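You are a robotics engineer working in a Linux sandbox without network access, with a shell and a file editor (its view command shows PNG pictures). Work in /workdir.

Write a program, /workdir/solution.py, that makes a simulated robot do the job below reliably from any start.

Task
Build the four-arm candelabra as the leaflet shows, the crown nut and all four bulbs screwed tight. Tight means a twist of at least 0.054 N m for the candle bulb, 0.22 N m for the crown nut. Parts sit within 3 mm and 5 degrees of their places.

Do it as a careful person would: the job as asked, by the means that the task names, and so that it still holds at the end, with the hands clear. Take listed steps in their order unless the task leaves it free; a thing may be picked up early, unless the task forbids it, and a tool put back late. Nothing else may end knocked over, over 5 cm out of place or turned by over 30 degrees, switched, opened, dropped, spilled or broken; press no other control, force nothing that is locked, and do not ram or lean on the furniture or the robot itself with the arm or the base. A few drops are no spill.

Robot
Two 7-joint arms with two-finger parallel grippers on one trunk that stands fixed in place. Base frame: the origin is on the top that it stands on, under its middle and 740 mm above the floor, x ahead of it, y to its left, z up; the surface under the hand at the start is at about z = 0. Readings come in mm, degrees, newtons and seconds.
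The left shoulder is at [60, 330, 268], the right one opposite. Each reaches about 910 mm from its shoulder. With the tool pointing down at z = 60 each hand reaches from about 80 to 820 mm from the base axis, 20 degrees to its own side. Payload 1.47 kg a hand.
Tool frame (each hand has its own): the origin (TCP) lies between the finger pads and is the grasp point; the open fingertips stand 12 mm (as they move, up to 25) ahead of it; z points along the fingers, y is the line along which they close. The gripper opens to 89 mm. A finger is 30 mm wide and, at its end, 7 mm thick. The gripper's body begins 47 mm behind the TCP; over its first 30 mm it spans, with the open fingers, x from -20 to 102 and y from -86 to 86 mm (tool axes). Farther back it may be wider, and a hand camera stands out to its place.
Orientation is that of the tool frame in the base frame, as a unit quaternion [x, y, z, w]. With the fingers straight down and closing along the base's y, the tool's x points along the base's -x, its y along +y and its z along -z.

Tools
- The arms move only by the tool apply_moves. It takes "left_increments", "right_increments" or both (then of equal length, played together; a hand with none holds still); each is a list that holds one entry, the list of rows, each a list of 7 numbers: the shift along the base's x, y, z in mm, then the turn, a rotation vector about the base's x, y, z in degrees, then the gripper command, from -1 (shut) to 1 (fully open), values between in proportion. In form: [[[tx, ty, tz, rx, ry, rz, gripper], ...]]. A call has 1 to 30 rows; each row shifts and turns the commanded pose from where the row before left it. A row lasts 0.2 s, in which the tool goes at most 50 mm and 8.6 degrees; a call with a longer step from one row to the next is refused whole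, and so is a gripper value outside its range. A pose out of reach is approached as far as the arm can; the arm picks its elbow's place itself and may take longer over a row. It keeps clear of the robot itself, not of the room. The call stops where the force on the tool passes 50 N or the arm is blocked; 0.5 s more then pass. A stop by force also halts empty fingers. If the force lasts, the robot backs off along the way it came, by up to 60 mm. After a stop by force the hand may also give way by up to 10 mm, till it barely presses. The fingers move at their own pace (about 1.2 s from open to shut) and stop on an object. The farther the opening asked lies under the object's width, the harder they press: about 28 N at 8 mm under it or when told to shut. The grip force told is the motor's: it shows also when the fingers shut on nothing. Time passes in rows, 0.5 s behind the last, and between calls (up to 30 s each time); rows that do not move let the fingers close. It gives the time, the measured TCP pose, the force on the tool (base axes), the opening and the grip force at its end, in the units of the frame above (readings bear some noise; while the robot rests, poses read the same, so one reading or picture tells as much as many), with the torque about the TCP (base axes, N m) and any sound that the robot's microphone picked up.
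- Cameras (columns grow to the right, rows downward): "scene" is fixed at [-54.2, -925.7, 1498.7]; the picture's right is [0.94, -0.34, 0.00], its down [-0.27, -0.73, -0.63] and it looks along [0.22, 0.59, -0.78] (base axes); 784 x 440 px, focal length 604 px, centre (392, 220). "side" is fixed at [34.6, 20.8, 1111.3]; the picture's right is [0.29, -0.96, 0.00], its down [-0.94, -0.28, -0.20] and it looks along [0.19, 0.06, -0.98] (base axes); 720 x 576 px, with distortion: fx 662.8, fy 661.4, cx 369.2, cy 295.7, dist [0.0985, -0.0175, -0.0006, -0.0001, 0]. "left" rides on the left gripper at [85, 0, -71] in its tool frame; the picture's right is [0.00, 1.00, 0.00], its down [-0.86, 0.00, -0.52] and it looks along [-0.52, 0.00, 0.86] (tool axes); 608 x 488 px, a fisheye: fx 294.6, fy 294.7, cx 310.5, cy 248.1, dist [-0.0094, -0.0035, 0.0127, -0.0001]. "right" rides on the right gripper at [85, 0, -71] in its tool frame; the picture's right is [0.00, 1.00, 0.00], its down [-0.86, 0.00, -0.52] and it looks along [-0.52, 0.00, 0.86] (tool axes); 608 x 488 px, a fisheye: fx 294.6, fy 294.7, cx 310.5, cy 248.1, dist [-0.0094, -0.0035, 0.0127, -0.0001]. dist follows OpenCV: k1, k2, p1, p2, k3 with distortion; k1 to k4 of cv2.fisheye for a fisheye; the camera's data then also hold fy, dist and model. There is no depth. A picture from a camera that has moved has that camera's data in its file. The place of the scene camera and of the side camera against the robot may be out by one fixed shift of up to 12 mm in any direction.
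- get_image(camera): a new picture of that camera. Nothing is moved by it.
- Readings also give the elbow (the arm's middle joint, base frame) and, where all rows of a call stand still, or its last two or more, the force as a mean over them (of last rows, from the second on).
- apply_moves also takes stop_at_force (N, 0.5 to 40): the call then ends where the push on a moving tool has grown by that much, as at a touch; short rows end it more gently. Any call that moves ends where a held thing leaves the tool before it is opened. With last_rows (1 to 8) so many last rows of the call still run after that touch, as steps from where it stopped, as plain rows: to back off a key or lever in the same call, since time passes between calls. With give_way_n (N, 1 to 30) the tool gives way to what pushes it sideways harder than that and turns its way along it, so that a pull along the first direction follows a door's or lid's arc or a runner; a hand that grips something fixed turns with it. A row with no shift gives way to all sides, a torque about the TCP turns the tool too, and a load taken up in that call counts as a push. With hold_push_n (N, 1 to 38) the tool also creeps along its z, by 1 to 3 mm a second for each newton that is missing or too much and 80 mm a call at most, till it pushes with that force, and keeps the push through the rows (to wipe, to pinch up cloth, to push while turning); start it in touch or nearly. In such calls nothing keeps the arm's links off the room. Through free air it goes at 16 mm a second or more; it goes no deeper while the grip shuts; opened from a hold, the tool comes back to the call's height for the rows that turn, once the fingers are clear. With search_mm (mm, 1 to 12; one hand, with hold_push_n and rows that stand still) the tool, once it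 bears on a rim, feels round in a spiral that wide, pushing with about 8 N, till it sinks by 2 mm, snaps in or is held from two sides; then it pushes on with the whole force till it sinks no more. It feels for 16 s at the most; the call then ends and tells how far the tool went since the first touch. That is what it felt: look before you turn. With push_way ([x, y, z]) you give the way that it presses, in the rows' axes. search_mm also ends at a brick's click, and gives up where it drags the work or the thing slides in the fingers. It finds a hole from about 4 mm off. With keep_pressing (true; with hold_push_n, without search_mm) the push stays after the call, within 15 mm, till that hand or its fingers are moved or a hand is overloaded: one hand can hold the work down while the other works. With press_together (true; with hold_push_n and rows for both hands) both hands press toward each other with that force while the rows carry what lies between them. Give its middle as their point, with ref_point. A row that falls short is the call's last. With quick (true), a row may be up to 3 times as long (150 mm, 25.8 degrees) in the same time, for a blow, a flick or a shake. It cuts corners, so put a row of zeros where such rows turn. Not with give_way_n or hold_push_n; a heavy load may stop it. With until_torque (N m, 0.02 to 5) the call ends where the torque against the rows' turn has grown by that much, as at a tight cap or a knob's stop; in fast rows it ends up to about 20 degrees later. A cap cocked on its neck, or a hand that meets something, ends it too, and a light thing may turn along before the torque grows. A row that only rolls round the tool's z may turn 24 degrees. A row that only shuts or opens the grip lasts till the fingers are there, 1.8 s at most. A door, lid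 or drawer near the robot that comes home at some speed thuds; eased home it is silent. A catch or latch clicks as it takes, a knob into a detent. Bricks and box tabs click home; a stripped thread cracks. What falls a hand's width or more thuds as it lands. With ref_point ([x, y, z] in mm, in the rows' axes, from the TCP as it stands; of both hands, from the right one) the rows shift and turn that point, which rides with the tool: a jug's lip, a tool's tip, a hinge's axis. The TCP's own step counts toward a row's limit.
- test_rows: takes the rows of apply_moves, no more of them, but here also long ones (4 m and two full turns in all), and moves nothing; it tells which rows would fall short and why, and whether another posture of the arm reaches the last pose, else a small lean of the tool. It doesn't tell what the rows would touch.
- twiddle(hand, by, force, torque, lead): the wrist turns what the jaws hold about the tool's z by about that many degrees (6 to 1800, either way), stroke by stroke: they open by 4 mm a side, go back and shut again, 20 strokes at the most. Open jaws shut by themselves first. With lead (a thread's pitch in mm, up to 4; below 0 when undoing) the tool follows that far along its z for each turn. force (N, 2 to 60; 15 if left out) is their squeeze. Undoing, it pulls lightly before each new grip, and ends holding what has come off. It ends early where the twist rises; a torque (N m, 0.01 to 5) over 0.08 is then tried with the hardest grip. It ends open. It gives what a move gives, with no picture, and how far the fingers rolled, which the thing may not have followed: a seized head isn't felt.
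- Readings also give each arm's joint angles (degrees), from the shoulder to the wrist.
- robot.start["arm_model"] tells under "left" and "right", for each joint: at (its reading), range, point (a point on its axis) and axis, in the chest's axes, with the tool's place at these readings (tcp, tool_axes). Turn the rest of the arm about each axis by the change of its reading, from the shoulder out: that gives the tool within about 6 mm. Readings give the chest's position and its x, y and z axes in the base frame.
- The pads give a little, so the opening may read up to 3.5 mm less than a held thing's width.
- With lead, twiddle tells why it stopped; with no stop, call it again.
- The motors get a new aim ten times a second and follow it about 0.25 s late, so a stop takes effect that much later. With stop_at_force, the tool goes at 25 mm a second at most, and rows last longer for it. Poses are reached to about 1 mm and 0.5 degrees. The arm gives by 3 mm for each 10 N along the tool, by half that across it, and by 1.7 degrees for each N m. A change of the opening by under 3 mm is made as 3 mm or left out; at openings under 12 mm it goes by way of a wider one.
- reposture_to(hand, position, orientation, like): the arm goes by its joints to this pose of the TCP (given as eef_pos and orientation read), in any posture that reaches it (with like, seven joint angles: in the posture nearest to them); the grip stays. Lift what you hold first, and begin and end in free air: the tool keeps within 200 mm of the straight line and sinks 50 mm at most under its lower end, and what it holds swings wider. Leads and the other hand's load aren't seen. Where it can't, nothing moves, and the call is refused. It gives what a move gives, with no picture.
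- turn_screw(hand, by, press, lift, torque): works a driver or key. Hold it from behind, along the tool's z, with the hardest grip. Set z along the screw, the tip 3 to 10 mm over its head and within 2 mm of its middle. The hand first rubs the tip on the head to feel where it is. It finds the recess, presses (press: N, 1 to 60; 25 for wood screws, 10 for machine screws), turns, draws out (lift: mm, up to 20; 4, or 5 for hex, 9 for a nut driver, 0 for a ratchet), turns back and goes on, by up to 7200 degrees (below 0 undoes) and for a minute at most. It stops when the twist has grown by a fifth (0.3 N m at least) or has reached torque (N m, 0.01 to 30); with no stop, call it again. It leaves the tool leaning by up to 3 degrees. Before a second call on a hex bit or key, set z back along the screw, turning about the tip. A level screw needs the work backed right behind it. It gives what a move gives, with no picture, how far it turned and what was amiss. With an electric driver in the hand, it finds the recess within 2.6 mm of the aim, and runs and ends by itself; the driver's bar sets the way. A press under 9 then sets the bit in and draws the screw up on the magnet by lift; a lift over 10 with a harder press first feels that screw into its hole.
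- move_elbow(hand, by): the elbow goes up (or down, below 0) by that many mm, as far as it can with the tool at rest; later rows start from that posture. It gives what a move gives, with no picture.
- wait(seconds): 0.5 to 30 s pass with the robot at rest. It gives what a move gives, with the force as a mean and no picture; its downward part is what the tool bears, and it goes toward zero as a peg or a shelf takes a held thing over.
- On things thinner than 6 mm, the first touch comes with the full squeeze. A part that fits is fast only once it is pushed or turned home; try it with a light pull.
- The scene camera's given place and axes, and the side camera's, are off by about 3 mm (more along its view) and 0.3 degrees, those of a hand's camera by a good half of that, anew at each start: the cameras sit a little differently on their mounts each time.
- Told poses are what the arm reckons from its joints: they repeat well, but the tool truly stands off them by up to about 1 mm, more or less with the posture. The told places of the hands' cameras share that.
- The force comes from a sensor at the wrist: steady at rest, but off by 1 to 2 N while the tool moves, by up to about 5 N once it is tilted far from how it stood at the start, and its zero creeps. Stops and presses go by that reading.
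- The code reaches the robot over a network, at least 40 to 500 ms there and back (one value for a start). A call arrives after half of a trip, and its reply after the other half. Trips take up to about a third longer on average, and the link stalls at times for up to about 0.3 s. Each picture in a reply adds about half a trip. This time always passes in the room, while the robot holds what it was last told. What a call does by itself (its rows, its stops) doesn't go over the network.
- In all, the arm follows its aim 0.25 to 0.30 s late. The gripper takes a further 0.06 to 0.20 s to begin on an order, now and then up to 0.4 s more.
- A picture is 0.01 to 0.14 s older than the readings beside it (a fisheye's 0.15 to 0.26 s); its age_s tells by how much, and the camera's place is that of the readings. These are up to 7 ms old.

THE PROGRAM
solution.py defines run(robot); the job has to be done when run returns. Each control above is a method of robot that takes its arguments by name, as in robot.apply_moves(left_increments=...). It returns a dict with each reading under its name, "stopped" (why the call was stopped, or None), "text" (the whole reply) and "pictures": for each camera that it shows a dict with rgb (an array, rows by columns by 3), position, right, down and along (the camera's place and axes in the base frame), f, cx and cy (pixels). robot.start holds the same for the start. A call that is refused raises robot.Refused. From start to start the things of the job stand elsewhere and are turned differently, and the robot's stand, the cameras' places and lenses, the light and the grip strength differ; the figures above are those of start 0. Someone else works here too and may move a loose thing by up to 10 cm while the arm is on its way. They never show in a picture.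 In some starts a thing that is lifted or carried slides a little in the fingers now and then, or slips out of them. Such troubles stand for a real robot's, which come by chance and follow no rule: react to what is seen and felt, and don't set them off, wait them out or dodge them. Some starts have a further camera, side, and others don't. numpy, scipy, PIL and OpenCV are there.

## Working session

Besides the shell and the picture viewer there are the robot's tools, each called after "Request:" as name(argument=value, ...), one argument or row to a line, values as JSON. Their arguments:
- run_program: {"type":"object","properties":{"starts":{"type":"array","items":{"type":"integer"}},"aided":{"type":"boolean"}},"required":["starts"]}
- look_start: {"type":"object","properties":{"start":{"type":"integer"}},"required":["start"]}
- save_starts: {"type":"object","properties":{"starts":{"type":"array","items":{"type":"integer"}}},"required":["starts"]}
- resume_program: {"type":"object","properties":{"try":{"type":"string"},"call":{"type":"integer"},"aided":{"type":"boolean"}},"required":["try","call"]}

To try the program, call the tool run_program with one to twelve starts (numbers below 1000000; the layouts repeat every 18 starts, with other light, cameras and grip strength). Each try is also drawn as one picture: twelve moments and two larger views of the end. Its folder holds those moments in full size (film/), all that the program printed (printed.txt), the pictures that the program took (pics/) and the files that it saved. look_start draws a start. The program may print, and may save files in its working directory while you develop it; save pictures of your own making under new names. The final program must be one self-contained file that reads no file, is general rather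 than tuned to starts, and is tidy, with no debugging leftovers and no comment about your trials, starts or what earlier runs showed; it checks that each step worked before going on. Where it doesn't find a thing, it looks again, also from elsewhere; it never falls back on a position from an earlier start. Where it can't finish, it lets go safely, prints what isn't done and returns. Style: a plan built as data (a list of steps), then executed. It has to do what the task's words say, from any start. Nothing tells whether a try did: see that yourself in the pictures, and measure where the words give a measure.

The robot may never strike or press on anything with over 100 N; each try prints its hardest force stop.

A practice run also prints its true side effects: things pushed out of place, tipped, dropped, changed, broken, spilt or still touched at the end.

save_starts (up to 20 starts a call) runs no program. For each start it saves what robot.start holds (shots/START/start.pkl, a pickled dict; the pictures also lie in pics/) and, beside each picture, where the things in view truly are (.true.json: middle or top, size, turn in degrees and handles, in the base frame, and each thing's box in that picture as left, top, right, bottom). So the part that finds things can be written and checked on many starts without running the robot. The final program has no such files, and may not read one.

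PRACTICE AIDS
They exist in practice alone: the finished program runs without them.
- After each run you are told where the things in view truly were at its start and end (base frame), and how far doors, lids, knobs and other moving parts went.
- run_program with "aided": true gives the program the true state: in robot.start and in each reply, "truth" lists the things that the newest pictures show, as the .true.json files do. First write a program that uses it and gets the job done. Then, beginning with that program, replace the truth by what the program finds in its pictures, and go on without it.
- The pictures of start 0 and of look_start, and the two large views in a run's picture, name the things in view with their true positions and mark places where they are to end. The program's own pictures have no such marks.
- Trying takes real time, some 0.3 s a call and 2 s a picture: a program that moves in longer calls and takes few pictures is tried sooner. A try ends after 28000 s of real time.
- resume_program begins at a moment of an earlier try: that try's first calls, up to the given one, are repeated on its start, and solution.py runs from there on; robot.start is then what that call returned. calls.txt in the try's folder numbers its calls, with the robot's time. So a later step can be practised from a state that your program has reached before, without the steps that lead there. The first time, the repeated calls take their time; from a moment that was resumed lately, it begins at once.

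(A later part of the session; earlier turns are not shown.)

```bash
cd /workdir; cat src/a_geometry.py src/b_shapes.py src/c_view.py
```

```text
"""Builds the four-arm candelabra: arms, crown nut, drip cups, sleeves and bulbs.

Lengths are mm and angles degrees. A pose of a hand is (x, y, z, yaw, lean x, lean y):
the tool points down, is leant by the lean vector and then turned about the vertical by yaw.
"""
import contextlib
import copy
import functools
import heapq
import itertools
from collections import namedtuple

import cv2
import numpy as np
from scipy import ndimage
from scipy.spatial import cKDTree
from scipy.spatial.transform import Rotation


# ---------------------------------------------------------------- geometry

UP = np.array([0.0, 0.0, 1.0])
DOWN = np.diag([-1.0, 1.0, -1.0])


def turn(vector):
    return cv2.Rodrigues(np.radians(vector, dtype=float))[0]


def turn_of(matrix):
    return Rotation.from_matrix(matrix).as_rotvec(degrees=True)


def spin(angle):
    return turn([0, 0, angle])


def way(angle):
    angle = np.radians(angle)
    return np.stack([np.cos(angle), np.sin(angle), 0 * angle], -1)


def bearing(v):
    return np.degrees(np.arctan2(v[1], v[0]))


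def length(v):
    return np.linalg.norm(v, axis=-1)


def unit(v):
    return v / (length(v)[..., None] + 1e-12)


def wrap(angle, period=360):
    return (angle + period / 2) % period - period / 2


def tilt(axis):
    return np.degrees(np.arccos(np.clip(axis[2], -1, 1)))


def swing(axis):
    """The shortest turn that takes the vertical to the axis."""
    return tilt(axis) * way(bearing(axis) + 90)


def grid(*axes):
    return np.stack(np.meshgrid(*axes, indexing="ij"), -1)


def spaced(low, high, step):
    """The middles of equal parts of a stretch, about a step apart."""
    count = max(1, round((high - low) / step))
    return low + (np.arange(count) + 0.5) * (high - low) / count


def thinned(points, step):
    """The indices of about one point to each cube of that side."""
    return np.unique(np.round(points / step), axis=0, return_index=True)[1]


def box(x, y, z, step):
    """Points on the faces of a box."""
    points = grid(*[np.linspace(a, b, 2 + int(abs(b - a) / step)) for a, b in (x, y, z)])
    outer = np.ones(points.shape[:3], bool)
    outer[1:-1, 1:-1, 1:-1] = False
    return points[outer]


def pose_of(point, yaw, lean=(0, 0)):
    return np.array([*point, yaw, lean[0], lean[1]], float)


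def axes_of(pose):
    return spin(pose[3]) @ turn([pose[4], pose[5], 0]) @ DOWN


def shifted(pose, shift):
    return pose + np.r_[shift, 0, 0, 0]


class Frame:
    """A rigid placement: axes R and origin p."""

    def __init__(self, R, p):
        self.R, self.p = np.array(R, float), np.array(p, float)

    def __call__(self, points):
        return points @ self.R.T + self.p

    def __matmul__(self, other):
        return Frame(self.R @ other.R, self(other.p))

    def inverse(self):
        return Frame(self.R.T, -self.p @ self.R)

    def moved(self, change):
        """Shifted and turned by six numbers in its own axes."""
        return self @ Frame(turn(change[3:]), change[:3])

    @property
    def axis(self):
        return self.R[:, 2]

    @property
    def yaw(self):
        return bearing(self.R[:, 0])


def standing(point, yaw=0):
    return Frame(spin(yaw), point)


def frame_of(pose):
    return Frame(axes_of(pose), pose[:3])


def pose_near(frame, yaw):
    """A tool frame as the pose whose yaw is nearest to the one given."""
    level = frame.R @ DOWN
    lean = swing(level[:, 2])
    own = bearing((turn(-lean) @ level)[:, 0])
    return pose_of(frame.p, yaw + wrap(own - yaw), spin(-own) @ lean)


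def backed(pose, distance):
    """The pose drawn back along the tool."""
    return shifted(pose, -distance * axes_of(pose)[:, 2])


def between(poses, step, degrees):
    """The poses from the first on through the others, no farther apart than the step and the degrees."""
    for a, b in zip(poses, poses[1:]):
        turned = abs(b[3] - a[3]) + length(b[4:] - a[4:])
        yield from np.linspace(a, b, 1 + int(np.ceil(max(length(b[:3] - a[:3]) / step, turned / degrees, 1))))[1:]


def cheapest_first(options, surcharge):
    """Gives (cost, option) pairs in the order of cost plus a surcharge that is worked out only when needed."""
    heap = [(cost, number, False, option) for number, (cost, option) in enumerate(options) if cost < np.inf]
    heapq.heapify(heap)
    while heap:
        cost, number, full, option = heapq.heappop(heap)
        if full:
            yield cost, option
        elif (extra := surcharge(option)) < np.inf:
            heapq.heappush(heap, (cost + extra, number, True, option))


# ---------------------------------------------------------------- shapes

TABLE, GOLD, WOOD, TEAL, CREAM, DARK, WHITE, HIDDEN = 1, 2, 4, 8, 16, 32, 64, 128
ORIGIN = standing([0, 0, 0])


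class Solid:
    """A closed profile of (radius, height) corners, outside upward, turned about the frame's z.

    With oblong it has four sides, and is that many times as long as wide.
    Each of its edges is a row of four vectors: a point, the tangent and the normals of the two faces.
    """

    def __init__(self, colour, profile, frame=ORIGIN, oblong=0):
        self.colour, self.frame, self.oblong = colour, frame, oblong
        self.corners = np.array(profile, float)
        self.steps = np.roll(self.corners, -1, 0) - self.corners
        sides = 4 if oblong else int(np.clip(2.5 * self.corners[:, 0].max(), 20, 96))
        half, normals, rows = 180 / sides, unit(self.steps[:, ::-1] * [1, -1]), []

        def at(flat, angle):
            return flat[0] * way(angle) + flat[1] * UP

        for corner, step, normal, before in zip(self.corners, self.steps, normals, np.roll(normals, 1, 0)):
            width = corner[0] * np.tan(np.radians(half))
            if corner[0] > 0:
                rows += [[at(corner, 0) + [0, s, 0], way(90), at(before, 0), at(normal, 0)]
                         for s in spaced(-width, width, 2.5)]
            if corner[0] + step[0] / 2 > 0:
                rows += [[at((corner + s * unit(step)) / [np.cos(np.radians(half)), 1], half), at(unit(step), half),
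                          at(normal, 0), at(normal, 2 * half)] for s in spaced(0, length(step), 2.5)]
        edges = np.concatenate([np.array(rows) @ spin(2 * half * k).T for k in range(sides)])
        edges[:, 0, 0] *= oblong or 1
        self.edges = carried(edges, frame)

    def contains(self, points):
        x, y, z = self.frame.inverse()(points).T
        r, inside = np.maximum(abs(x) / self.oblong, abs(y)) if self.oblong else np.hypot(x, y), np.zeros(len(z), bool)
        for (r0, z0), (dr, dz) in zip(self.corners, self.steps):
            if dz:
                inside ^= ((z0 > z) != (z0 + dz > z)) & (r < r0 + (z - z0) * dr / dz)
        return inside


def carried(edges, frame):
    return edges @ frame.R.T + np.outer([1, 0, 0, 0], frame.p)


def tube(colour, radius, path):
    ends = np.array([[x, 0, z] for x, z in path], float)
    pieces = [Solid(colour, [(0, 0), (radius, 0), (radius, length(b - a)), (0, length(b - a))],
                    Frame(turn(swing(unit(b - a))), a)) for a, b in zip(ends, ends[1:])]
    for piece in pieces:
        piece.edges = piece.edges[abs(piece.edges[:, 1] @ piece.frame.axis) > 0.5]
    return pieces


class Shape:
    """What a kind of thing looks like; skin samples its surface. Furniture has a skin only."""

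    def __init__(self, name, solids=(), skin=None, colour=None):
        self.name, self.solids = name, solids
        if solids:
            self.edges = np.concatenate([solid.edges for solid in solids])
            colours = np.concatenate([[solid.colour] * len(solid.edges) for solid in solids])
            self.edge_colours = np.where(colours == TEAL, TEAL | WHITE, colours)  # enamel glints
            few = thinned(self.edges[:, 0], 3.5)
            self.skin, self.colours = self.edges[few, 0], colours[few]
        else:
            self.skin, self.colours = skin, np.full(len(skin), colour)
        self.colour = np.bincount(self.colours).argmax()
        self.middle = (self.skin.min(0) + self.skin.max(0)) / 2


class Thing:
    def __init__(self, shape, frame):
        self.shape, self.frame = shape, frame

    @property
    def middle(self):
        return self.frame(self.shape.middle)

    @property
    def skin(self):
        return self.frame(self.shape.skin)


SOCKET_AT, HUB_TOP, HOLDER_AT = 21, 84, 88

ARM = Shape("arm", [
    Solid(GOLD, [(0, -20.7), (4.7, -20.7), (4.7, 0), (0, 0)], oblong=1),
    Solid(GOLD, [(0, 0), (6.8, 0), (6.8, 13.3), (0, 13.3)], standing([1.2, 0, 0]), oblong=1.15),
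    *tube(GOLD, 3.6, [(9, 8.3), (27, 8.7), (41, 2), (51.2, -10.2), (67.8, -16.8), (81.3, -10.7), (88, 0.5), (88, 8)]),
    Solid(GOLD, [(0, 8), (4.5, 8), (13.9, 16.1), (13.9, 20.2), (0, 20.2)], standing([HOLDER_AT, 0, 0])),
    Solid(DARK, [(6.9, 20.2), (8.9, 20.2), (8.9, 62.1), (6.9, 62.1)], standing([HOLDER_AT, 0, 0]))])
STAND = Shape("stand", [
    Solid(GOLD, [(0, 0), (72, 0), (72, 4), (13, 21), (10, 32), (16, 42), (9, 55), (34, 55), (34, HUB_TOP),
                 (7.5, HUB_TOP), (7.5, 96), (4, 96), (4, 110), (0, 110)]),
    *[Solid(GOLD, [(5, 82), (5.1, 82), (5.1, HUB_TOP), (5, HUB_TOP)], standing(SOCKET_AT * way(90 * k)), oblong=1)
      for k in range(4)]])
NUT = Shape("crown nut", [
    Solid(GOLD, [(0, 0), (29, 0), (29, 4), (13.8, 4), (13.8, 23.6), (5.5, 32.3), (2, 46), (0, 46)])])
CUP = Shape("drip cup", [
    Solid(TEAL, [(9.7, 0), (15, 0), (23.9, 4.6), (24.1, 14), (21.4, 14), (20.6, 5.9), (14, 3.8), (9.7, 3.8)])])
SLEEVE = Shape("sleeve", [Solid(CREAM, [(9.5, 0), (13, 0), (13, 38), (9.5, 38)])])
BULB = Shape("bulb", [Solid(WHITE, [(0, 0), (4, 0), (6.4, 3), (6.4, 17), (10.5, 21), (16.3, 34), (17.5, 44), (16.5, 53),
                                   (12.5, 66), (7.5, 76), (2, 86), (0, 86)])])
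ARM_RACK = Shape("arm rack", colour=WOOD, skin=np.vstack(
    [box((-67, 67), (-114, 114), (10, 10), 5)] + [box((x - 13, x + 13), (-114, 114), (10, 36), 5) for x in (-45, 45)]))
BULB_RACK = Shape("bulb rack", colour=WOOD, skin=box((-30, 30), (-114, 114), (4, 24), 5))
LEAFLET = Shape("leaflet", colour=WHITE, skin=box((0, 0), (-208, 208), (0, 297), 6) @ turn([0, 27.5, 0]).T + 3 * UP)


# ---------------------------------------------------------------- the gripper

OPEN = 89.0


def fingertip(opening):
    """How far the fingertips stand ahead of the TCP."""
    return np.interp(opening, [0, 17, 44, 66, OPEN], [24.2, 24.8, 23.2, 19, 11.7])


def jaw_boxes(opening):
    """The fingers, their links and the gripper's body, as spans along the tool's x, y and z."""
    inner, tip = opening / 2, fingertip(opening)
    jaw = [((-16, 16), (inner, inner + 7.5), (tip - 42, tip)),
           ((-11, 11), (inner + 4, inner + 14), (tip - 44, tip - 7)),
           ((-16, 16), (inner + 2, inner + 30), (tip - 58, tip - 42)),
           ((-16, 16), (inner + 8, 56 + opening / 3), (-90, tip - 58)),
           ((-22, 30), (0, 20), (-100, -48)), ((-22, 32), (20, 53), (-100, -48))]
    return jaw + [(x, (-y[1], -y[0]), z) for x, y, z in jaw]


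WRIST = np.vstack([box((-58, -30), (-30, 30), (-122, -82), 8), box((30, 112), (-17, 17), (-130, -66), 8),
                   box((-38, 38), (-38, 38), (-185, -100), 12), box((-48, 48), (-48, 48), (-290, -185), 16)])


@functools.lru_cache(None)
def gripper_skin(opening):
    return np.vstack([box(*spans, 4 if spans[2][1] > 0 else 7) for spans in jaw_boxes(opening)] + [WRIST])


# ---------------------------------------------------------------- pictures

CAMERA = Frame([[0, -0.8559, -0.5171], [1, 0, 0], [0, -0.5171, 0.8559]], [85, 0, -70.4])


def colour_labels(rgb):
    """For each pixel, the colours that it may be of, judged against the table's in the same picture."""
    r, g, b = np.log(cv2.GaussianBlur(rgb.astype(np.float32), (0, 0), 0.7) + 2).transpose(2, 0, 1)
    tones = np.stack([r - g, g - b, (r + g + b) / 3])
    table = (tones[0] > 0.3) & (tones[1] < 0.5 * tones[0]) & (tones[2] > 3.6)
    usual = np.median(tones[:, table], 1) if table.mean() > 0.02 else np.array([0.49, 0.12, 4.43])
    red, yellow, light = tones - usual[:, None, None]
    neutral = (red > -0.78) & (red < -0.24)
    labels = (TABLE * ((red > -0.15) & (yellow < 0.16)) + GOLD * (yellow > 0.52) + TEAL * (red < -0.66)
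              + WOOD * ((yellow > 0.2) & (yellow < 0.6) & (red > -0.33))
              + CREAM * (neutral & (yellow > -0.03) & (red + yellow < -0.05) & (light > -0.9))
              + WHITE * (neutral & (yellow < 0.07) & (light > -0.3))
              + DARK * ((light < -1.1) | neutral & (yellow < 0.1) & (light < -0.1)))
    return labels.astype(np.uint8)


def sampled(image, pixels):
    return cv2.remap(image, pixels.astype(np.float32), None, cv2.INTER_LINEAR)


class View:
    """A picture with its camera. A hand's camera comes with its mount's correction and the gripper's opening."""

    def __init__(self, picture, mount=np.zeros(6), opening=None):
        told = np.array([picture["right"], picture["down"], picture["along"]]).T
        self.tool = Frame(Rotation.from_matrix(told).as_matrix(), picture["position"]) @ CAMERA.inverse()
        self.rgb = np.array(picture["rgb"], np.uint8)
        self.focal = np.array([picture["f"], picture.get("fy", picture["f"])])
        self.centre = np.array([picture["cx"], picture["cy"]])
        self.fisheye, self.dist = picture.get("model") == "fisheye", picture.get("dist", [0])
        self.mount, self.labels = mount, colour_labels(self.rgb)
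        if opening is not None:
            rows, columns = np.indices(self.labels.shape)
            self.labels[np.hypot(columns - self.centre[0], rows - self.centre[1]) > 0.49 * len(columns[0])] = HIDDEN
            for spans in jaw_boxes(opening):
                self.cover(self.tool(box(*spans, 12)))

    @property
    def camera(self):
        return self.tool @ Frame(turn(self.mount[3:]) @ CAMERA.R, CAMERA.p + self.mount[:3])

    def pixels(self, points):
        q = self.camera.inverse()(points)
        r = np.hypot(q[..., 0], q[..., 1]) + 1e-9
        angle = np.minimum(np.arctan2(r, q[..., 2]), 1.4)
        out = angle * np.polyval([*self.dist[::-1], 1], angle ** 2) if self.fisheye else np.tan(angle)
        return q[..., :2] * (out / r)[..., None] * self.focal + self.centre

    def cover(self, points):
        """Marks what lies behind a convex body as hidden."""
        hull = cv2.convexHull(np.round(self.pixels(points)).astype(np.int32))
        cv2.fillConvexPoly(self.labels, hull, HIDDEN)
        cv2.polylines(self.labels, [hull], True, HIDDEN, 3)

    def labels_at(self, pixels):
        rows, columns = self.labels.shape
        x, y = np.moveaxis(np.round(pixels).astype(int), -1, 0)
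        within = (x > 0) & (x < columns - 1) & (y > 0) & (y < rows - 1)
        return np.where(within, self.labels[y * within, x * within], HIDDEN)
```

```bash
cd /workdir; cat src/d_vision.py src/e_hand.py
```

```text
# ---------------------------------------------------------------- finding and measuring

def outline(view, things):
    """The edges of the things that the view shows, their colours, and which of them are contours."""
    edges = np.concatenate([carried(thing.shape.edges, thing.frame) for thing in things])
    colours = np.concatenate([thing.shape.edge_colours for thing in things])
    sight = unit(view.camera.p - edges[:, 0])
    facing = np.einsum("nfc,nc->nf", edges[:, 2:], sight) > 0
    contour = facing[:, 0] != facing[:, 1]
    crease = facing.all(1) & (np.sum(edges[:, 2] * edges[:, 3], 1) < 0.72)
    shown = np.flatnonzero(contour | crease)
    shown = shown[view.labels_at(view.pixels(edges[shown, 0])) != HIDDEN]
    starts = edges[shown, 0] + 0.4 * (edges[shown, 2] + edges[shown, 3])
    rays = starts[:, None] + sight[shown, None] * np.geomspace(1.5, 110, 36)[:, None]
    blocked = np.zeros(rays.shape[:2], bool)
    for thing in things:
        points = thing.frame.inverse()(rays)
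        near = ((points > thing.shape.skin.min(0) - 1) & (points < thing.shape.skin.max(0) + 1)).all(2)
        for solid in thing.shape.solids:
            blocked[near] |= solid.contains(points[near])
    shown = shown[~blocked.any(1)]
    return edges[shown], colours[shown], contour[shown]


def sightings(view, edges, colours, contour, reach):
    """Seeks each edge across itself, within reach pixels: where it is, its normal and a weight."""
    at = view.pixels(edges[:, 0])
    along = unit(view.pixels(edges[:, 0] + 0.1 * edges[:, 1]) - at)
    normal = along[:, ::-1] * [1, -1]
    outward = view.pixels(edges[:, 0] + 0.1 * (edges[:, 2] + edges[:, 3])) - at
    normal *= np.where(np.sum(normal * outward, 1, keepdims=True) < 0, -1, 1)
    steps = np.arange(-reach - 2.5, reach + 2.6, 0.5)
    across = at[:, None] + normal[:, None] * steps[:, None]
    image = view.rgb.astype(np.float32)
    profile = sum(sampled(image, across + k * along[:, None]) for k in (-1, 0, 1)) / 3
    fall = length(profile[:, 2:-6] + profile[:, 3:-5] - profile[:, 5:-3] - profile[:, 6:-2]) / 3
    labels = view.labels_at(across)
    own = labels & colours[:, None] > 0
    inner, outer = own[:, :-8] | own[:, 2:-6], own[:, 8:]
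    trust = np.where(contour[:, None], inner * (1 - 0.6 * outer), 0.4 * (inner | outer))
    trust = (trust * (labels[:, :-8] != HIDDEN) * (labels[:, 8:] != HIDDEN))[:, 1:-1]
    before, peak, after, steps = fall[:, :-2], fall[:, 1:-1], fall[:, 2:], steps[5:-5]
    score = np.sqrt(peak) * (peak >= before) * (peak >= after) * (peak > 7) * trust * (1 - 0.5 * (steps / reach) ** 2)
    best = np.arange(len(at)), score.argmax(1)
    shift = steps[best[1]] + 0.25 * (after - before)[best] / np.maximum((2 * peak - before - after)[best], 1e-3)
    weight = (score[best] > 0) * np.minimum(1, peak[best] / 25) * np.maximum(trust[best], 0.6)
    return at + normal * np.clip(shift, -reach - 1, reach + 1)[:, None], normal, weight


def solve(errors, weights, x, spread, scale):
    """Robust least squares, with x held toward zero by its spread."""
    free = np.flatnonzero(spread)
    for _ in range(3):
        error = errors(x)
        slopes = np.stack([(errors(x + step) - error) / 0.01 for step in 0.01 * np.eye(len(x))[free]], 1)
        pull = slopes.T * weights / (1 + (error / scale) ** 2) / (3 * scale) ** 2
        hold = 1 / np.square(spread[free])
        x = x.copy()
        x[free] -= np.linalg.solve(pull @ slopes + np.diag(hold), pull @ error + x[free] * hold)
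    return x


def fit(views, things, pivot, spread, reaches=(6, 4, 2, 2), within=np.inf):
    """Moves the things as one body till their edges fall on those in the views.

    spread tells how far they may shift along and turn about the pivot's axes; only edges within
    that distance of the pivot count.
    Gives the motion and the share of the contour that was found.
    """
    def motion(x):
        return pivot.moved(x) @ pivot.inverse()

    def errors(x):
        move = motion(x)
        return np.concatenate([np.sum((view.pixels(move(points)) - at) * normal, 1)
                               for view, points, at, normal, _, _ in seen])

    x = np.zeros(6)
    for reach in reaches:
        seen = []
        for view in views:
            edges, colours, contour = outline(view, [Thing(t.shape, motion(x) @ t.frame) for t in things])
            near = length(edges[:, 0] - pivot.p) < within
            if near.any():
                seen.append((view, motion(x).inverse()(edges[near, 0]),
                             *sightings(view, edges[near], colours[near], contour[near], reach), contour[near]))
        if not seen:
            return ORIGIN, 0
        weights, contour = (np.concatenate([entry[k] for entry in seen]) for k in (4, 5))
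        x = solve(errors, weights, x, np.array(spread, float), max(0.45, reach / 4))
    return motion(x), np.sum(contour & (weights > 0) & (abs(errors(x)) < 1.3)) / (contour.sum() + 8)


def probes(shape, rest):
    """Points on a shape that rests so, with their colours, and points beside it; all from its middle."""
    random = np.random.default_rng(0)
    skin = rest(shape.skin) - rest(shape.middle) * [1, 1, 0]
    margin = 6 if shape.solids else 12
    chosen, aside = random.choice(len(skin), 20000), margin * way(random.uniform(0, 360, 20000))
    rim = np.flatnonzero(cKDTree(skin[:, :2]).query((skin[chosen] + aside)[:, :2])[0] > 0.85 * margin)[:32]
    anywhere = chosen[:16 if shape.solids else 0]
    return (np.vstack([skin[anywhere], skin[chosen[rim]] - 0.45 * aside[rim]]),
            shape.colours[np.r_[anywhere, chosen[rim]]], skin[chosen[rim]] + aside[rim])


def share(views, points, colours, unseen=0.4):
    """For each point, the share of the views that show it in that colour."""
    hits = seen = 0
    for view in views:
        labels = view.labels_at(view.pixels(points))
        hits, seen = hits + (labels & colours > 0), seen + (labels != HIDDEN)
    return np.where(seen, hits / np.maximum(seen, 1), unseen)


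def guesses(views, shape, rest, spots, allowed, count):
    """The likeliest frames of a shape that rests so on one of the spots, a grid of table points."""
    inside, colours, beside = probes(shape, rest)
    there = share(views, spots + np.median(inside[:, 2]) * UP, shape.colour) > 0.4
    spots = spots[ndimage.binary_dilation(there, iterations=4) & allowed]
    round_one = shape in (NUT, CUP, SLEEVE, BULB, STAND) and abs(rest.axis[2]) > 0.99
    step = 360 if round_one else np.clip(300 / length(inside[:, :2]).max(), 3, 15)
    found = []
    for yaw in np.arange(0, 360, step):
        on, off = inside @ spin(yaw).T, beside @ spin(yaw).T
        likely = spots[share(views, spots[:, None] + on[:6], colours[:6]).mean(1) > 0.45]
        scores = (share(views, likely[:, None] + on, colours).mean(1)
                  - (share(views, likely[:, None] + off, shape.colour) ** 2).mean(1))
        found += [(scores[k], likely[k], yaw) for k in np.flatnonzero(scores > 0.2)]
    best = []
    for score, spot, yaw in sorted(found, key=lambda entry: -entry[0]):
        if len(best) < count and all(length(spot - other) > 22 for other, _ in best):
            best.append((spot, standing(spot, yaw) @ standing(-rest(shape.middle) * [1, 1, 0]) @ rest))
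            best[-1][1].score = score  #DEV
    return [frame for _, frame in best]


def finger_edges():
    """The sharp edges of the open fingers that a hand's own camera sees."""
    lines = [([16.5, 51.1, -3.9], [16.5, 51.1, 7.1], [0, 1, 0]), ([16.5, 47.1, 9.1], [16.5, 49.8, 9.1], [0, 0, 1]),
             ([-10, 44.4, 10.5], [10, 44.4, 10.5], [0, 0, 1]), ([-14.1, 44.4, -19.5], [-14.1, 44.4, 5.5], [0, -1, 0])]
    edges = np.array([[point, unit(np.subtract(b, a)), outward, outward]
                      for a, b, outward in lines for point in np.linspace(a, b, 10)])
    return np.concatenate([edges, edges * [1, -1, 1]])


def calibrate(views, mount, stand):
    """Corrects a camera's mount, and the stand's frame, by the fingers and the stand in that camera's views."""
    bare = [copy.copy(view) for view in views]
    for view in bare:
        view.labels = colour_labels(view.rgb)
    fingers = finger_edges()

    def errors(x):
        mount[:] = x[:6]
        return np.concatenate([np.sum((view.pixels((holder or stand.moved(x[6:]))(points)) - at) * normal, 1)
                               for view, holder, points, at, normal, _ in seen])

    x = np.zeros(12)
    for reach in (10, 10, 6, 3, 2, 2):
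        seen, frame = [], stand.moved(x[6:])
        for view, own in zip(views, bare):
            edges, colours, contour = outline(view, [Thing(STAND, frame)])
            seen.append((view, None, frame.inverse()(edges[:, 0]), *sightings(view, edges, colours, contour, reach)))
            seen.append((view, view.tool, fingers[:, 0], *sightings(
                own, carried(fingers, view.tool), np.full(len(fingers), DARK), np.ones(len(fingers), bool), reach)))
        weights = np.concatenate([entry[-1] for entry in seen])
        x = solve(errors, weights, x, np.array([2, 2, 2, 0.3, 0.3, 0.3, 5, 5, 1, 0, 0, 5]), max(0.45, reach / 4))
        found = np.mean((weights > 0) & (abs(errors(x)) < 1.3))
    return stand.moved(x[6:]), found


def socket_yaw(views, stand):
    """The turn of the stand, within a quarter turn about its present one, at which its sockets look darkest."""
    yaws, light = stand.yaw + np.arange(-45, 45), 0
    for view in views:
        hub = stand.moved([0, 0, HUB_TOP, 0, 0, 0])
        hub = fit([view], [Thing(STAND, stand)], hub, [4, 4, 0, 0, 0, 0], (10, 6, 3))[0] @ hub
        points = hub.p + (SOCKET_AT * way(yaws[:, None] + [0, 90, 180, 270]))[:, :, None] + 2.5 * way(np.arange(6) * 60)
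        pixels = view.pixels(points.reshape(len(yaws), -1, 3))
        if (view.labels_at(pixels) != HIDDEN).all():
            light = light + np.log(sampled(view.rgb[..., 1], pixels) + 5.0).mean(1)
    return yaws[np.argmin(ndimage.uniform_filter1d(light + 0.0 * yaws, 15, mode="wrap"))]


# ---------------------------------------------------------------- hands

STILL = np.zeros(6)
WRIST_BACK, WRIST_ASIDE, ARM_LENGTH = 247, 76, 630
MID_WIND = 165
GIVE = np.array([0.15, 0.15, 0.3])


class Failed(Exception):
    """A try at a step did not work."""


class Hand:
    """One arm with its gripper and camera.

    aim is the pose last commanded, held a thing in the tool's frame, and refuge the point in free air
    from which the hand went in among the things.
    """

    def __init__(self, robot, side):
        self.robot, self.side = robot, side
        self.sign = 1 if side == "left" else -1
        self.shoulder = np.array(robot.start["chest position"]) + [60, 330 * self.sign, 0]
        self.mount, self.offsets, self.held, self.refuge, self.parked = np.zeros(6), [], None, None, False
        self.call("wait", seconds=0.5)
        self.aim, self.opening = self.measured(), min(OPEN, self.width)

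    def call(self, control, **arguments):
        try:
            self.reply = getattr(self.robot, control)(**arguments)
        except self.robot.Refused as refusal:
            raise Failed(f"the {self.side} arm refused: {refusal}")
        trace(self, control, arguments)  #DEV

    def read(self, name):
        return np.array(self.reply[f"{self.side}_{name}"], float)

    @property
    def width(self):
        return float(self.read("width"))

    @property
    def body(self):
        """Points on the gripper and on what it holds, in the tool's frame."""
        return np.vstack([gripper_skin(round(self.width))] + ([self.held.skin] if self.held else []))

    def heading(self, point):
        return bearing(point[:3] - self.shoulder)

    def wind(self, pose):
        """How far the last joint is wound up in the pose: from about -15 to 345 degrees."""
        return self.sign * (pose[3] - self.heading(pose))

    def unwound(self, pose):
        """How much of a full clockwise stroke of the last joint the pose has used up."""
        return abs(self.wind(pose) - MID_WIND - 135 * self.sign)

    def posed(self, point, wind, lean=0):
        return pose_of(point, self.heading(point) + self.sign * wind, (0, lean))

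    def pose_for(self, frame, wind=MID_WIND):
        return pose_near(frame, self.heading(frame.p) + self.sign * wind)

    def around(self, radius, heading, z):
        """A point by its distance from the arm's column and its angle toward the arm's own side."""
        return self.shoulder * [1, 1, 0] + radius * way(self.sign * heading) + z * UP

    def measured(self):
        frame = Frame(Rotation.from_quat(self.read("orientation")).as_matrix(), self.read("eef_pos"))
        return self.pose_for(frame, self.read("joint angles")[6] + 170)

    def stretch(self, pose):
        """How far the pose needs the end of the forearm from the shoulder."""
        x, y, z = frame_of(pose).inverse()(self.shoulder)
        return np.hypot(np.hypot(x, y) - WRIST_ASIDE, z + WRIST_BACK)

    def strain(self, pose):
        """A cost for poses near the arm's limits or near the other arm's column; endless beyond them."""
        wrist, far = backed(pose, WRIST_BACK), self.stretch(pose)
        near = length(wrist[:2] - self.shoulder[:2])
        rival = min(length(point[:2] - self.shoulder[:2] * [1, -1]) for point in (pose, wrist))
        if near < 205 or far > ARM_LENGTH or rival < 215:
            return np.inf
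        return (max(0, 240 - near) + max(0, far - 590) + max(0, 290 - rival)
                + max(0, abs(self.wind(pose) - MID_WIND) - 145)) / 20

    def way_over(self, start, goal, z):
        """Poses on an arc round the column from above the start to above the goal, at that height and in reach."""
        ends = np.array([[length((pose[:3] - self.shoulder)[:2]), self.heading(pose), self.wind(pose), *pose[4:]]
                         for pose in (start, goal)])
        count = 2 + int(max(abs(ends[1] - ends[0])[:3] / [150, 15, 45]))
        for radius, heading, wind, *lean in np.linspace(*ends, count):
            pose = pose_of(self.around(radius, self.sign * heading, z), heading + self.sign * wind, lean)
            nearest = min(radius, (backed(pose, WRIST_BACK)[:3] - self.shoulder) @ way(heading))
            yield shifted(pose, way(heading) * (max(0, 235 - nearest) - 1.2 * max(0, self.stretch(pose) - 615)))

    def rows(self, goals, step, degrees):
        """Rows from the aim through the goals, rounded as the robot rounds them."""
        rows, at = [], frame_of(self.aim)
        for pose in between([self.aim, *goals], step, degrees):
            row = np.round(np.r_[pose[:3] - at.p, turn_of(axes_of(pose) @ at.R.T)], 1)
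            at = Frame(turn(row[3:]) @ at.R, at.p + row[:3])
            rows.append(row)
        return rows

    def increments(self, rows):
        return {f"{self.side}_increments": [[[*map(float, row), 2 * self.opening / OPEN - 1] for row in rows]]}

    def reaches(self, goals):
        try:
            text = self.robot.test_rows(**self.increments(self.rows(goals, 400, 90)))["text"]
        except self.robot.Refused as refusal:
            say("   REFUSED", refusal)  #DEV
            return False
        "fall short" in text and say("   unreachable", self.side, goals[-1], text[:300].replace("\n", " "))  #DEV
        return "fall short" not in text

    def move(self, *goals, step=40, degrees=8, rest=0, **options):
        """Moves through the goals and tells whether it arrived."""
        rows = self.rows(goals, step, degrees) + [STILL] * rest
        self.parked = False
        for first in range(0, len(rows), 30):
            self.call("apply_moves", **self.increments(rows[first:first + 30]), **options)
            if self.reply["stopped"]:
                break
        goal, now = goals[-1], self.measured()
        arrived = not self.reply["stopped"] and length(now[:3] - goal[:3]) < 6 and length(now[3:] - goal[3:]) < 3
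        if arrived and "hold_push_n" not in options:
            self.aim = goal + 0.3 * (now - goal)
        else:
            self.aim = shifted(now, -GIVE * self.read("wrist_force"))
        if self.held and self.width < HANDLING[self.held.shape].width - 6:
            name, self.held = self.held.shape.name, None
            raise Failed(f"the {name} slipped out of the fingers")
        return arrived

    def go(self, *goals, **options):
        if not self.move(*goals, **options):
            raise Failed(f"the {self.side} hand was held up")

    def grip(self, opening):
        self.opening = min(opening, OPEN)
        self.call("apply_moves", **self.increments([STILL]))

    def work(self, control, **arguments):
        """Runs one of the robot's own routines and takes over from where that leaves the hand."""
        self.call(control, hand=self.side, **arguments)
        self.aim = self.measured()
        self.opening = self.opening if self.held else min(OPEN, self.width)

    def carries(self):
        """Where the held thing is."""
        return frame_of(self.measured()) @ self.held.frame

    def look(self):
        picture = self.robot.get_image(camera=self.side)["pictures"][self.side]
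        view = View(picture, self.mount, self.width)
        self.offsets.append(view.tool.p - self.read("eef_pos"))
        view.tool.p -= np.median(self.offsets, axis=0)
        keep(self, view, picture)  #DEV
        if self.held:
            self.gauge(view)
            for solid in self.held.shape.solids:
                view.cover((view.tool @ self.held.frame)(solid.edges[::5, 0]))
        return view

    def gauge(self, view):
        """Measures how the held thing lies between the fingers, where it may have slid or swung."""
        thing, pads = Thing(self.held.shape, view.tool @ self.held.frame), view.tool.moved([0, 0, 12, 0, 0, 0])
        steady, kept = fit([view], [thing], pads, [1.5, 0.4, 0, 0, 0, 0], (4, 3, 2))
        motion, found = fit([view], [thing], pads, [2, 0.4, 3, 0.3, 5, 0], (10, 6, 4, 2, 2))
        change = pads.inverse() @ motion @ pads  #DEV
        say("   GAUGE", view.tag, thing.shape.name, kept, (pads.inverse() @ steady @ pads).p, found, change.p, turn_of(change.R))  #DEV
        if found < kept + 0.15 and length(steady(pads.p) - pads.p) < 1.6:
            motion, found = steady, kept
        if found > 0.3:
            self.held.frame = view.tool.inverse() @ motion @ thing.frame
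```

```bash
cd /workdir; cat src/f_cell.py src/g_plan.py
```

```text
# ---------------------------------------------------------------- the table and what is on it

# grip is the point of the part that the pads bear on and floor the least height of the fingers on it; entry and
# thread are the part's heights over its seat where it meets the rim and where its thread takes.
Handling = namedtuple("Handling", "count grip width floor seat entry thread pitch twist", defaults=(0, 0, 0))
HANDLING = {
    ARM: Handling(4, (8.7, 0, 11.3), 14, 1.3, (SOCKET_AT, 0, HUB_TOP), 21),
    NUT: Handling(1, (0, 0, 16.5), 28, 6.5, (0, 0, 97), 13, 9.3, 1.25, 0.35),
    CUP: Handling(4, (0, 0, 9), 48, 3, (SOCKET_AT + HOLDER_AT, 0, 104), 42),
    SLEEVE: Handling(4, (0, 0, 28), 26, 13, (SOCKET_AT + HOLDER_AT, 0, 108), 38),
    BULB: Handling(4, (0, 0, 44), 35, 20, (SOCKET_AT + HOLDER_AT, 0, 130), 16, 7.3, 2.8, 0.1)}


def resting(shape, rotation):
    R = turn(rotation)
    return Frame(R, -UP * (shape.skin @ R.T)[:, 2].min())


RESTS = {ARM: [Frame(turn([0, 2, 0]), 36 * UP)], NUT: [ORIGIN], CUP: [ORIGIN], SLEEVE: [ORIGIN], BULB: [standing(8 * UP)]}
ROBOT = np.vstack([[x, y, z] + radius * way(np.arange(0, 360, 8))
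                   for x, y, radius, top in [(60, 330, 62, 330), (60, -330, 62, 330), (0, 0, 48, 600)]
                   for z in range(0, top, 8)])
SURE = 0.48


class Cell:
    """What is known of the table and the things on it. fitted tells how high each part stands over its seat."""

    def __init__(self, start):
        self.furniture, self.loose, self.stand, self.fitted = [], [], None, {}
        spots = grid(np.arange(-500, 1200, 6.0), np.arange(-1000, 1200, 6.0), [0])[:, :, 0]
        views = [View(start["pictures"][camera]) for camera in ("scene", "left", "right")]
        top = ndimage.binary_opening(share(views, spots, TABLE, 0) > 0, np.ones((5, 5)))
        patches = ndimage.label(top)[0]
        points = spots[patches == 1 + np.argmax(np.bincount(patches[top] - 1))]
        self.table = standing([0, 0, 0], min(np.arange(-75, 75, 0.5), key=lambda yaw: np.ptp(points @ way(yaw))))
        points = self.table.inverse()(points)
        self.far, self.ends = points[:, 0].max(), (points[:, 1].min(), points[:, 1].max())
        self.near = points[:, 0].min()

    def on_table(self, points):
        x, y, _ = np.moveaxis(self.table.inverse()(points), -1, 0)
        return (x > self.near) & (x < self.far) & (y > self.ends[0]) & (y < self.ends[1])

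    def seat(self, shape, place):
        return self.stand @ standing(spin(90 * place) @ HANDLING[shape].seat, 90 * place)

    def part(self, shape, place):
        return Thing(shape, standing(self.fitted[shape, place] * UP) @ self.seat(shape, place))

    def candelabra(self):
        return [Thing(STAND, self.stand)] + [self.part(*key) for key in self.fitted] if self.stand else []

    def things(self):
        return self.furniture + self.candelabra() + self.loose

    def free_places(self, shape):
        return [place for place in range(HANDLING[shape].count) if (shape, place) not in self.fitted]

    def missing(self, shape):
        return len(self.free_places(shape)) - sum(thing.shape is shape for thing in self.loose)

    def spots(self, step, centre=(400, 0, 0), radius=900):
        steps = np.arange(-radius, radius + 1.0, step)
        spots = grid(steps, steps, [0])[:, :, 0] + np.multiply(centre, [1, 1, 0])
        return spots, self.on_table(spots) & (length((spots - centre)[..., :2]) < radius)

    def find_furniture(self, views):
        self.furniture = []
        for shape, step in ((LEAFLET, 10), (ARM_RACK, 7), (BULB_RACK, 7)):
            spots, allowed = self.spots(step)
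            for thing in self.furniture:
                allowed &= length((spots - thing.middle)[..., :2]) > 130
            self.furniture += [Thing(shape, frame) for frame in guesses(views, shape, ORIGIN, spots, allowed, 1)]

    def find_stand(self, views, *area):
        for frame in guesses(views, STAND, ORIGIN, *self.spots(5, *area), 3):
            motion, found = fit(views, [Thing(STAND, frame)], frame, [5, 5, 0, 0, 0, 0], (8, 5, 3, 2))
            if found > 0.35:
                self.stand = standing(motion(frame.p), self.stand.yaw if self.stand else 0)
                return True
        return False

    def measure(self, views, thing):
        """Fits a loose thing to the views and gives the share of its contour that was found."""
        tilting = 0 if abs(thing.frame.axis[2]) > 0.999 and thing.shape not in (ARM, BULB) else 1.5
        pivot = standing(thing.frame.p)
        motion, found = fit(views, [thing], pivot, [4, 4, 0, tilting, tilting, 4], (7, 4, 2, 2))
        if found > SURE:
            thing.frame = motion @ thing.frame
        return found

    def search(self, views, shape, count, *area):
        """Adds up to so many things of that shape that are not known yet to the loose ones, and gives them."""
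        spots, allowed = self.spots(4, *area)
        low = np.vstack([ROBOT] + [thing.skin for thing in self.things() if thing.shape in (LEAFLET, STAND)])
        taken = cKDTree(low[(low[:, 2] < 60)][:, :2])
        allowed[allowed] = taken.query(spots[allowed][:, :2], distance_upper_bound=9)[0] > 8
        rated, added = [], []
        for rest in RESTS[shape]:
            for frame in guesses(views, shape, rest, spots, allowed, HANDLING[shape].count + 4):
                thing = Thing(shape, frame)
                rated.append((self.measure(views, thing), thing))
                0 and say("      guess", shape.name, thing.middle, frame.score, rated[-1][0])  #DEV
        for found, thing in sorted(rated, key=lambda entry: -entry[0]):
            if found > SURE and len(added) < count and all(length(thing.middle - t.middle) > 22 for t in self.loose):
                self.loose.append(thing)
                added.append(thing)
        return added

    def track(self, views):
        """Follows the candelabra through small shifts and tells whether it is still there."""
        motion, found = fit(views, self.candelabra(), self.stand, [3, 3, 0, 0, 0, 1], (8, 5, 3, 2))
        say("   TRACK", found, (self.stand.inverse() @ motion @ self.stand).p, motion.yaw)  #DEV
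        if found > 0.4:
            self.stand = motion @ self.stand
        return found > 0.4

    def sight(self, views, shape, place):
        """The frame of a seat as the views show the candelabra close round it."""
        seat, things = self.seat(shape, place), self.candelabra()
        rim = standing(seat.p + HANDLING[shape].entry * UP)
        motion, found = fit(views, things, rim, [2, 2, 0, 0, 0, 0], (6, 3, 2), 58)
        say("   SIGHT", found, motion(rim.p) - rim.p)  #DEV
        if found < 0.3:
            raise Failed(f"the place for the {shape.name} was not seen")
        return motion @ seat

    def obstacles(self, without=None, more=ROBOT[:0]):
        points = np.vstack([ROBOT, more] + [thing.skin for thing in self.things() if thing is not without])
        return cKDTree(points, balanced_tree=False, compact_nodes=False)

    def clearance(self, obstacles, body, poses, enough=25):
        """The least room between the body and anything else in these poses, up to what is enough.

        A wall is taken to stand behind the table, with fittings that jut out higher up.
        """
        for pose in poses:
            frame = frame_of(pose)
            wrist = self.table.inverse()(frame(-WRIST_BACK * UP))
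            points = frame(body)
            enough = min(enough, frame(WRIST)[:, 2].min(), self.far + 20 - (points @ self.table.R[:, 0]).max(),
                         self.far - 30 - wrist[0] - 0.8 * max(0, wrist[2] - 480))
            if enough < 2:
                break
            enough = min(enough, obstacles.query(points, distance_upper_bound=enough)[0].min())
        return enough


# ---------------------------------------------------------------- choosing grasps, places and ways

HIGH, HOVER, NEAR, SPARE = 330, 110, 60, 20


def holds(shape):
    """The ways to hold a part, as frames of the tool in the part's frame."""
    handling, tip = HANDLING[shape], fingertip(HANDLING[shape].width)
    for yaw, lean in itertools.product((0, 180) if shape is ARM else [0], (0, 15, 25, 35, 45, 55, -15, -25)):
        R = axes_of(pose_of([0, 0, 0], yaw, (0, lean)))
        p = handling.grip - R @ [-11 * R[2, 0], 0, tip - 10]
        lowest = p[2] + tip * R[2, 2] - 16 * abs(R[2, 0])
        yield Frame(R, p + max(0, handling.floor - lowest) * UP)


def turns(shape):
    """The turns about its own axis that leave a part looking the same."""
    return [standing([0, 0, 0], yaw) for yaw in ([0] if shape is ARM else range(0, 360, 15))]


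def lift_for(thing):
    return 28 if thing.frame.p[2] > 4 else 8


def outlook(pose, entry):
    """From where the camera sees the seat past the part that is to be set there with this pose."""
    return shifted(pose, (entry + 52) * UP + 60 * way(pose[3]))


def risen(pose):
    return [pose, shifted(pose, max(0, 280 - pose[2]) * UP)]


class Planner:
    """Rates poses by the strain on the arm and by the room round the gripper."""

    def __init__(self, cell):
        self.cell, self.misses = cell, []

    def risk(self, obstacles, body, poses, enough=18, least=5):
        room = self.cell.clearance(obstacles, body, [poses[0], *between(poses, 18, 12)], enough)
        return (enough - room) / 4 if room > least else np.inf

    def effort(self, hand, *poses):
        """The strain in these poses, and a cost for leaning and for going again where a try has failed."""
        again = sum(other is hand and length(poses[0] - pose) < 50 for other, pose in self.misses)
        return max(map(hand.strain, poses)) + length(poses[0][4:]) / 10 + 3 * again

    def route(self, hand, other, goal):
        """The poses to go through to the goal: up, over at the lowest clear height, and down."""
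        obstacles, body = self.cell.obstacles(more=frame_of(other.aim)(other.body)), hand.body
        lowest = max(hand.aim[2], goal[2])
        options = [((z - lowest) / 60, list(hand.way_over(hand.aim, goal, z)))
                   for z in np.arange(lowest, max(lowest, HIGH) + 20, 20)]

        def surcharge(over):
            return self.risk(obstacles, body, over, 25) + self.risk(obstacles, body, [over[-1], goal], 12)

        for _, over in cheapest_first(options, surcharge):
            return [over[0], *over, over[-1], goal]
        raise Failed(f"the {hand.side} hand has no clear way")

    def placements(self, hand, held):
        """The ways to set a held thing on a free seat, best first: the place, the thing's turn and the pose."""
        handling, obstacles = HANDLING[held.shape], self.cell.obstacles()
        fingers = gripper_skin(handling.width + SPARE)
        options = []
        for place, own_turn in itertools.product(self.cell.free_places(held.shape), turns(held.shape)):
            pose = hand.pose_for(self.cell.seat(held.shape, place) @ own_turn @ held.frame.inverse())
            cost = self.effort(hand, pose, outlook(pose, handling.entry), backed(pose, NEAR))
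            options.append((cost + bool(handling.pitch) * hand.unwound(pose) / 60, (place, own_turn, pose)))

        def surcharge(option):
            low, high = shifted(option[2], 7 * UP), shifted(option[2], (handling.entry + 22) * UP)
            return max(self.risk(obstacles, fingers, [backed(low, NEAR), low, high], least=3),
                       self.risk(obstacles, np.vstack([fingers, held.skin]),
                                 [high, *risen(outlook(option[2], handling.entry))]))

        return cheapest_first(options, surcharge)

    def grasps(self, hands, shape):
        """The ways to take a loose part so that it can be set in, best first: hand, part, hold and pose."""
        things = [thing for thing in self.cell.loose if thing.shape is shape]
        fingers = gripper_skin(HANDLING[shape].width + SPARE)
        obstacles = functools.cache(self.cell.obstacles)
        options = []
        for hand, thing, hold, own_turn in itertools.product(hands, things, list(holds(shape)), turns(shape)):
            pose = hand.pose_for(thing.frame @ own_turn @ hold)
            cost = self.effort(hand, pose, backed(pose, HOVER)) + 0.5 * hand.parked + hand.stretch(pose) / 1000
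            options.append((cost, (hand, thing, hold, pose)))

        @functools.cache
        def placing(hand, hold):
            return next(self.placements(hand, Thing(shape, hold.inverse())), [np.inf])[0]

        def surcharge(option):
            hand, thing, hold, pose = option
            if placing(hand, hold) == np.inf:
                return np.inf
            low, lifted = shifted(pose, 7 * UP), shifted(pose, lift_for(thing) * UP)
            carrying = np.vstack([fingers, hold.inverse()(shape.skin)])
            going_in = self.risk(obstacles(thing), fingers, [low, backed(low, HOVER)])
            return going_in if going_in == np.inf else placing(hand, hold) + max(going_in, self.risk(
                obstacles(thing), carrying, [backed(lifted, 15), *risen(backed(lifted, HOVER))], 12))

        return cheapest_first(options, surcharge)

    def regrasps(self, hands, thing):
        """The hands that can screw a part in from straight above, best first, with the pose to begin in."""
        obstacles, fingers = self.cell.obstacles(), gripper_skin(HANDLING[thing.shape].width + SPARE)
        point = thing.frame(next(holds(thing.shape)).p)
        poses = [hand.posed(point, MID_WIND + 135 * hand.sign) for hand in hands]
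        options = [(self.effort(hand, pose, backed(pose, NEAR)), (hand, pose)) for hand, pose in zip(hands, poses)]
        return cheapest_first(options, lambda option: self.risk(
            obstacles, fingers, [shifted(option[1], 7 * UP), option[1] + [0, 0, 7, 360, 0, 0]]))
```

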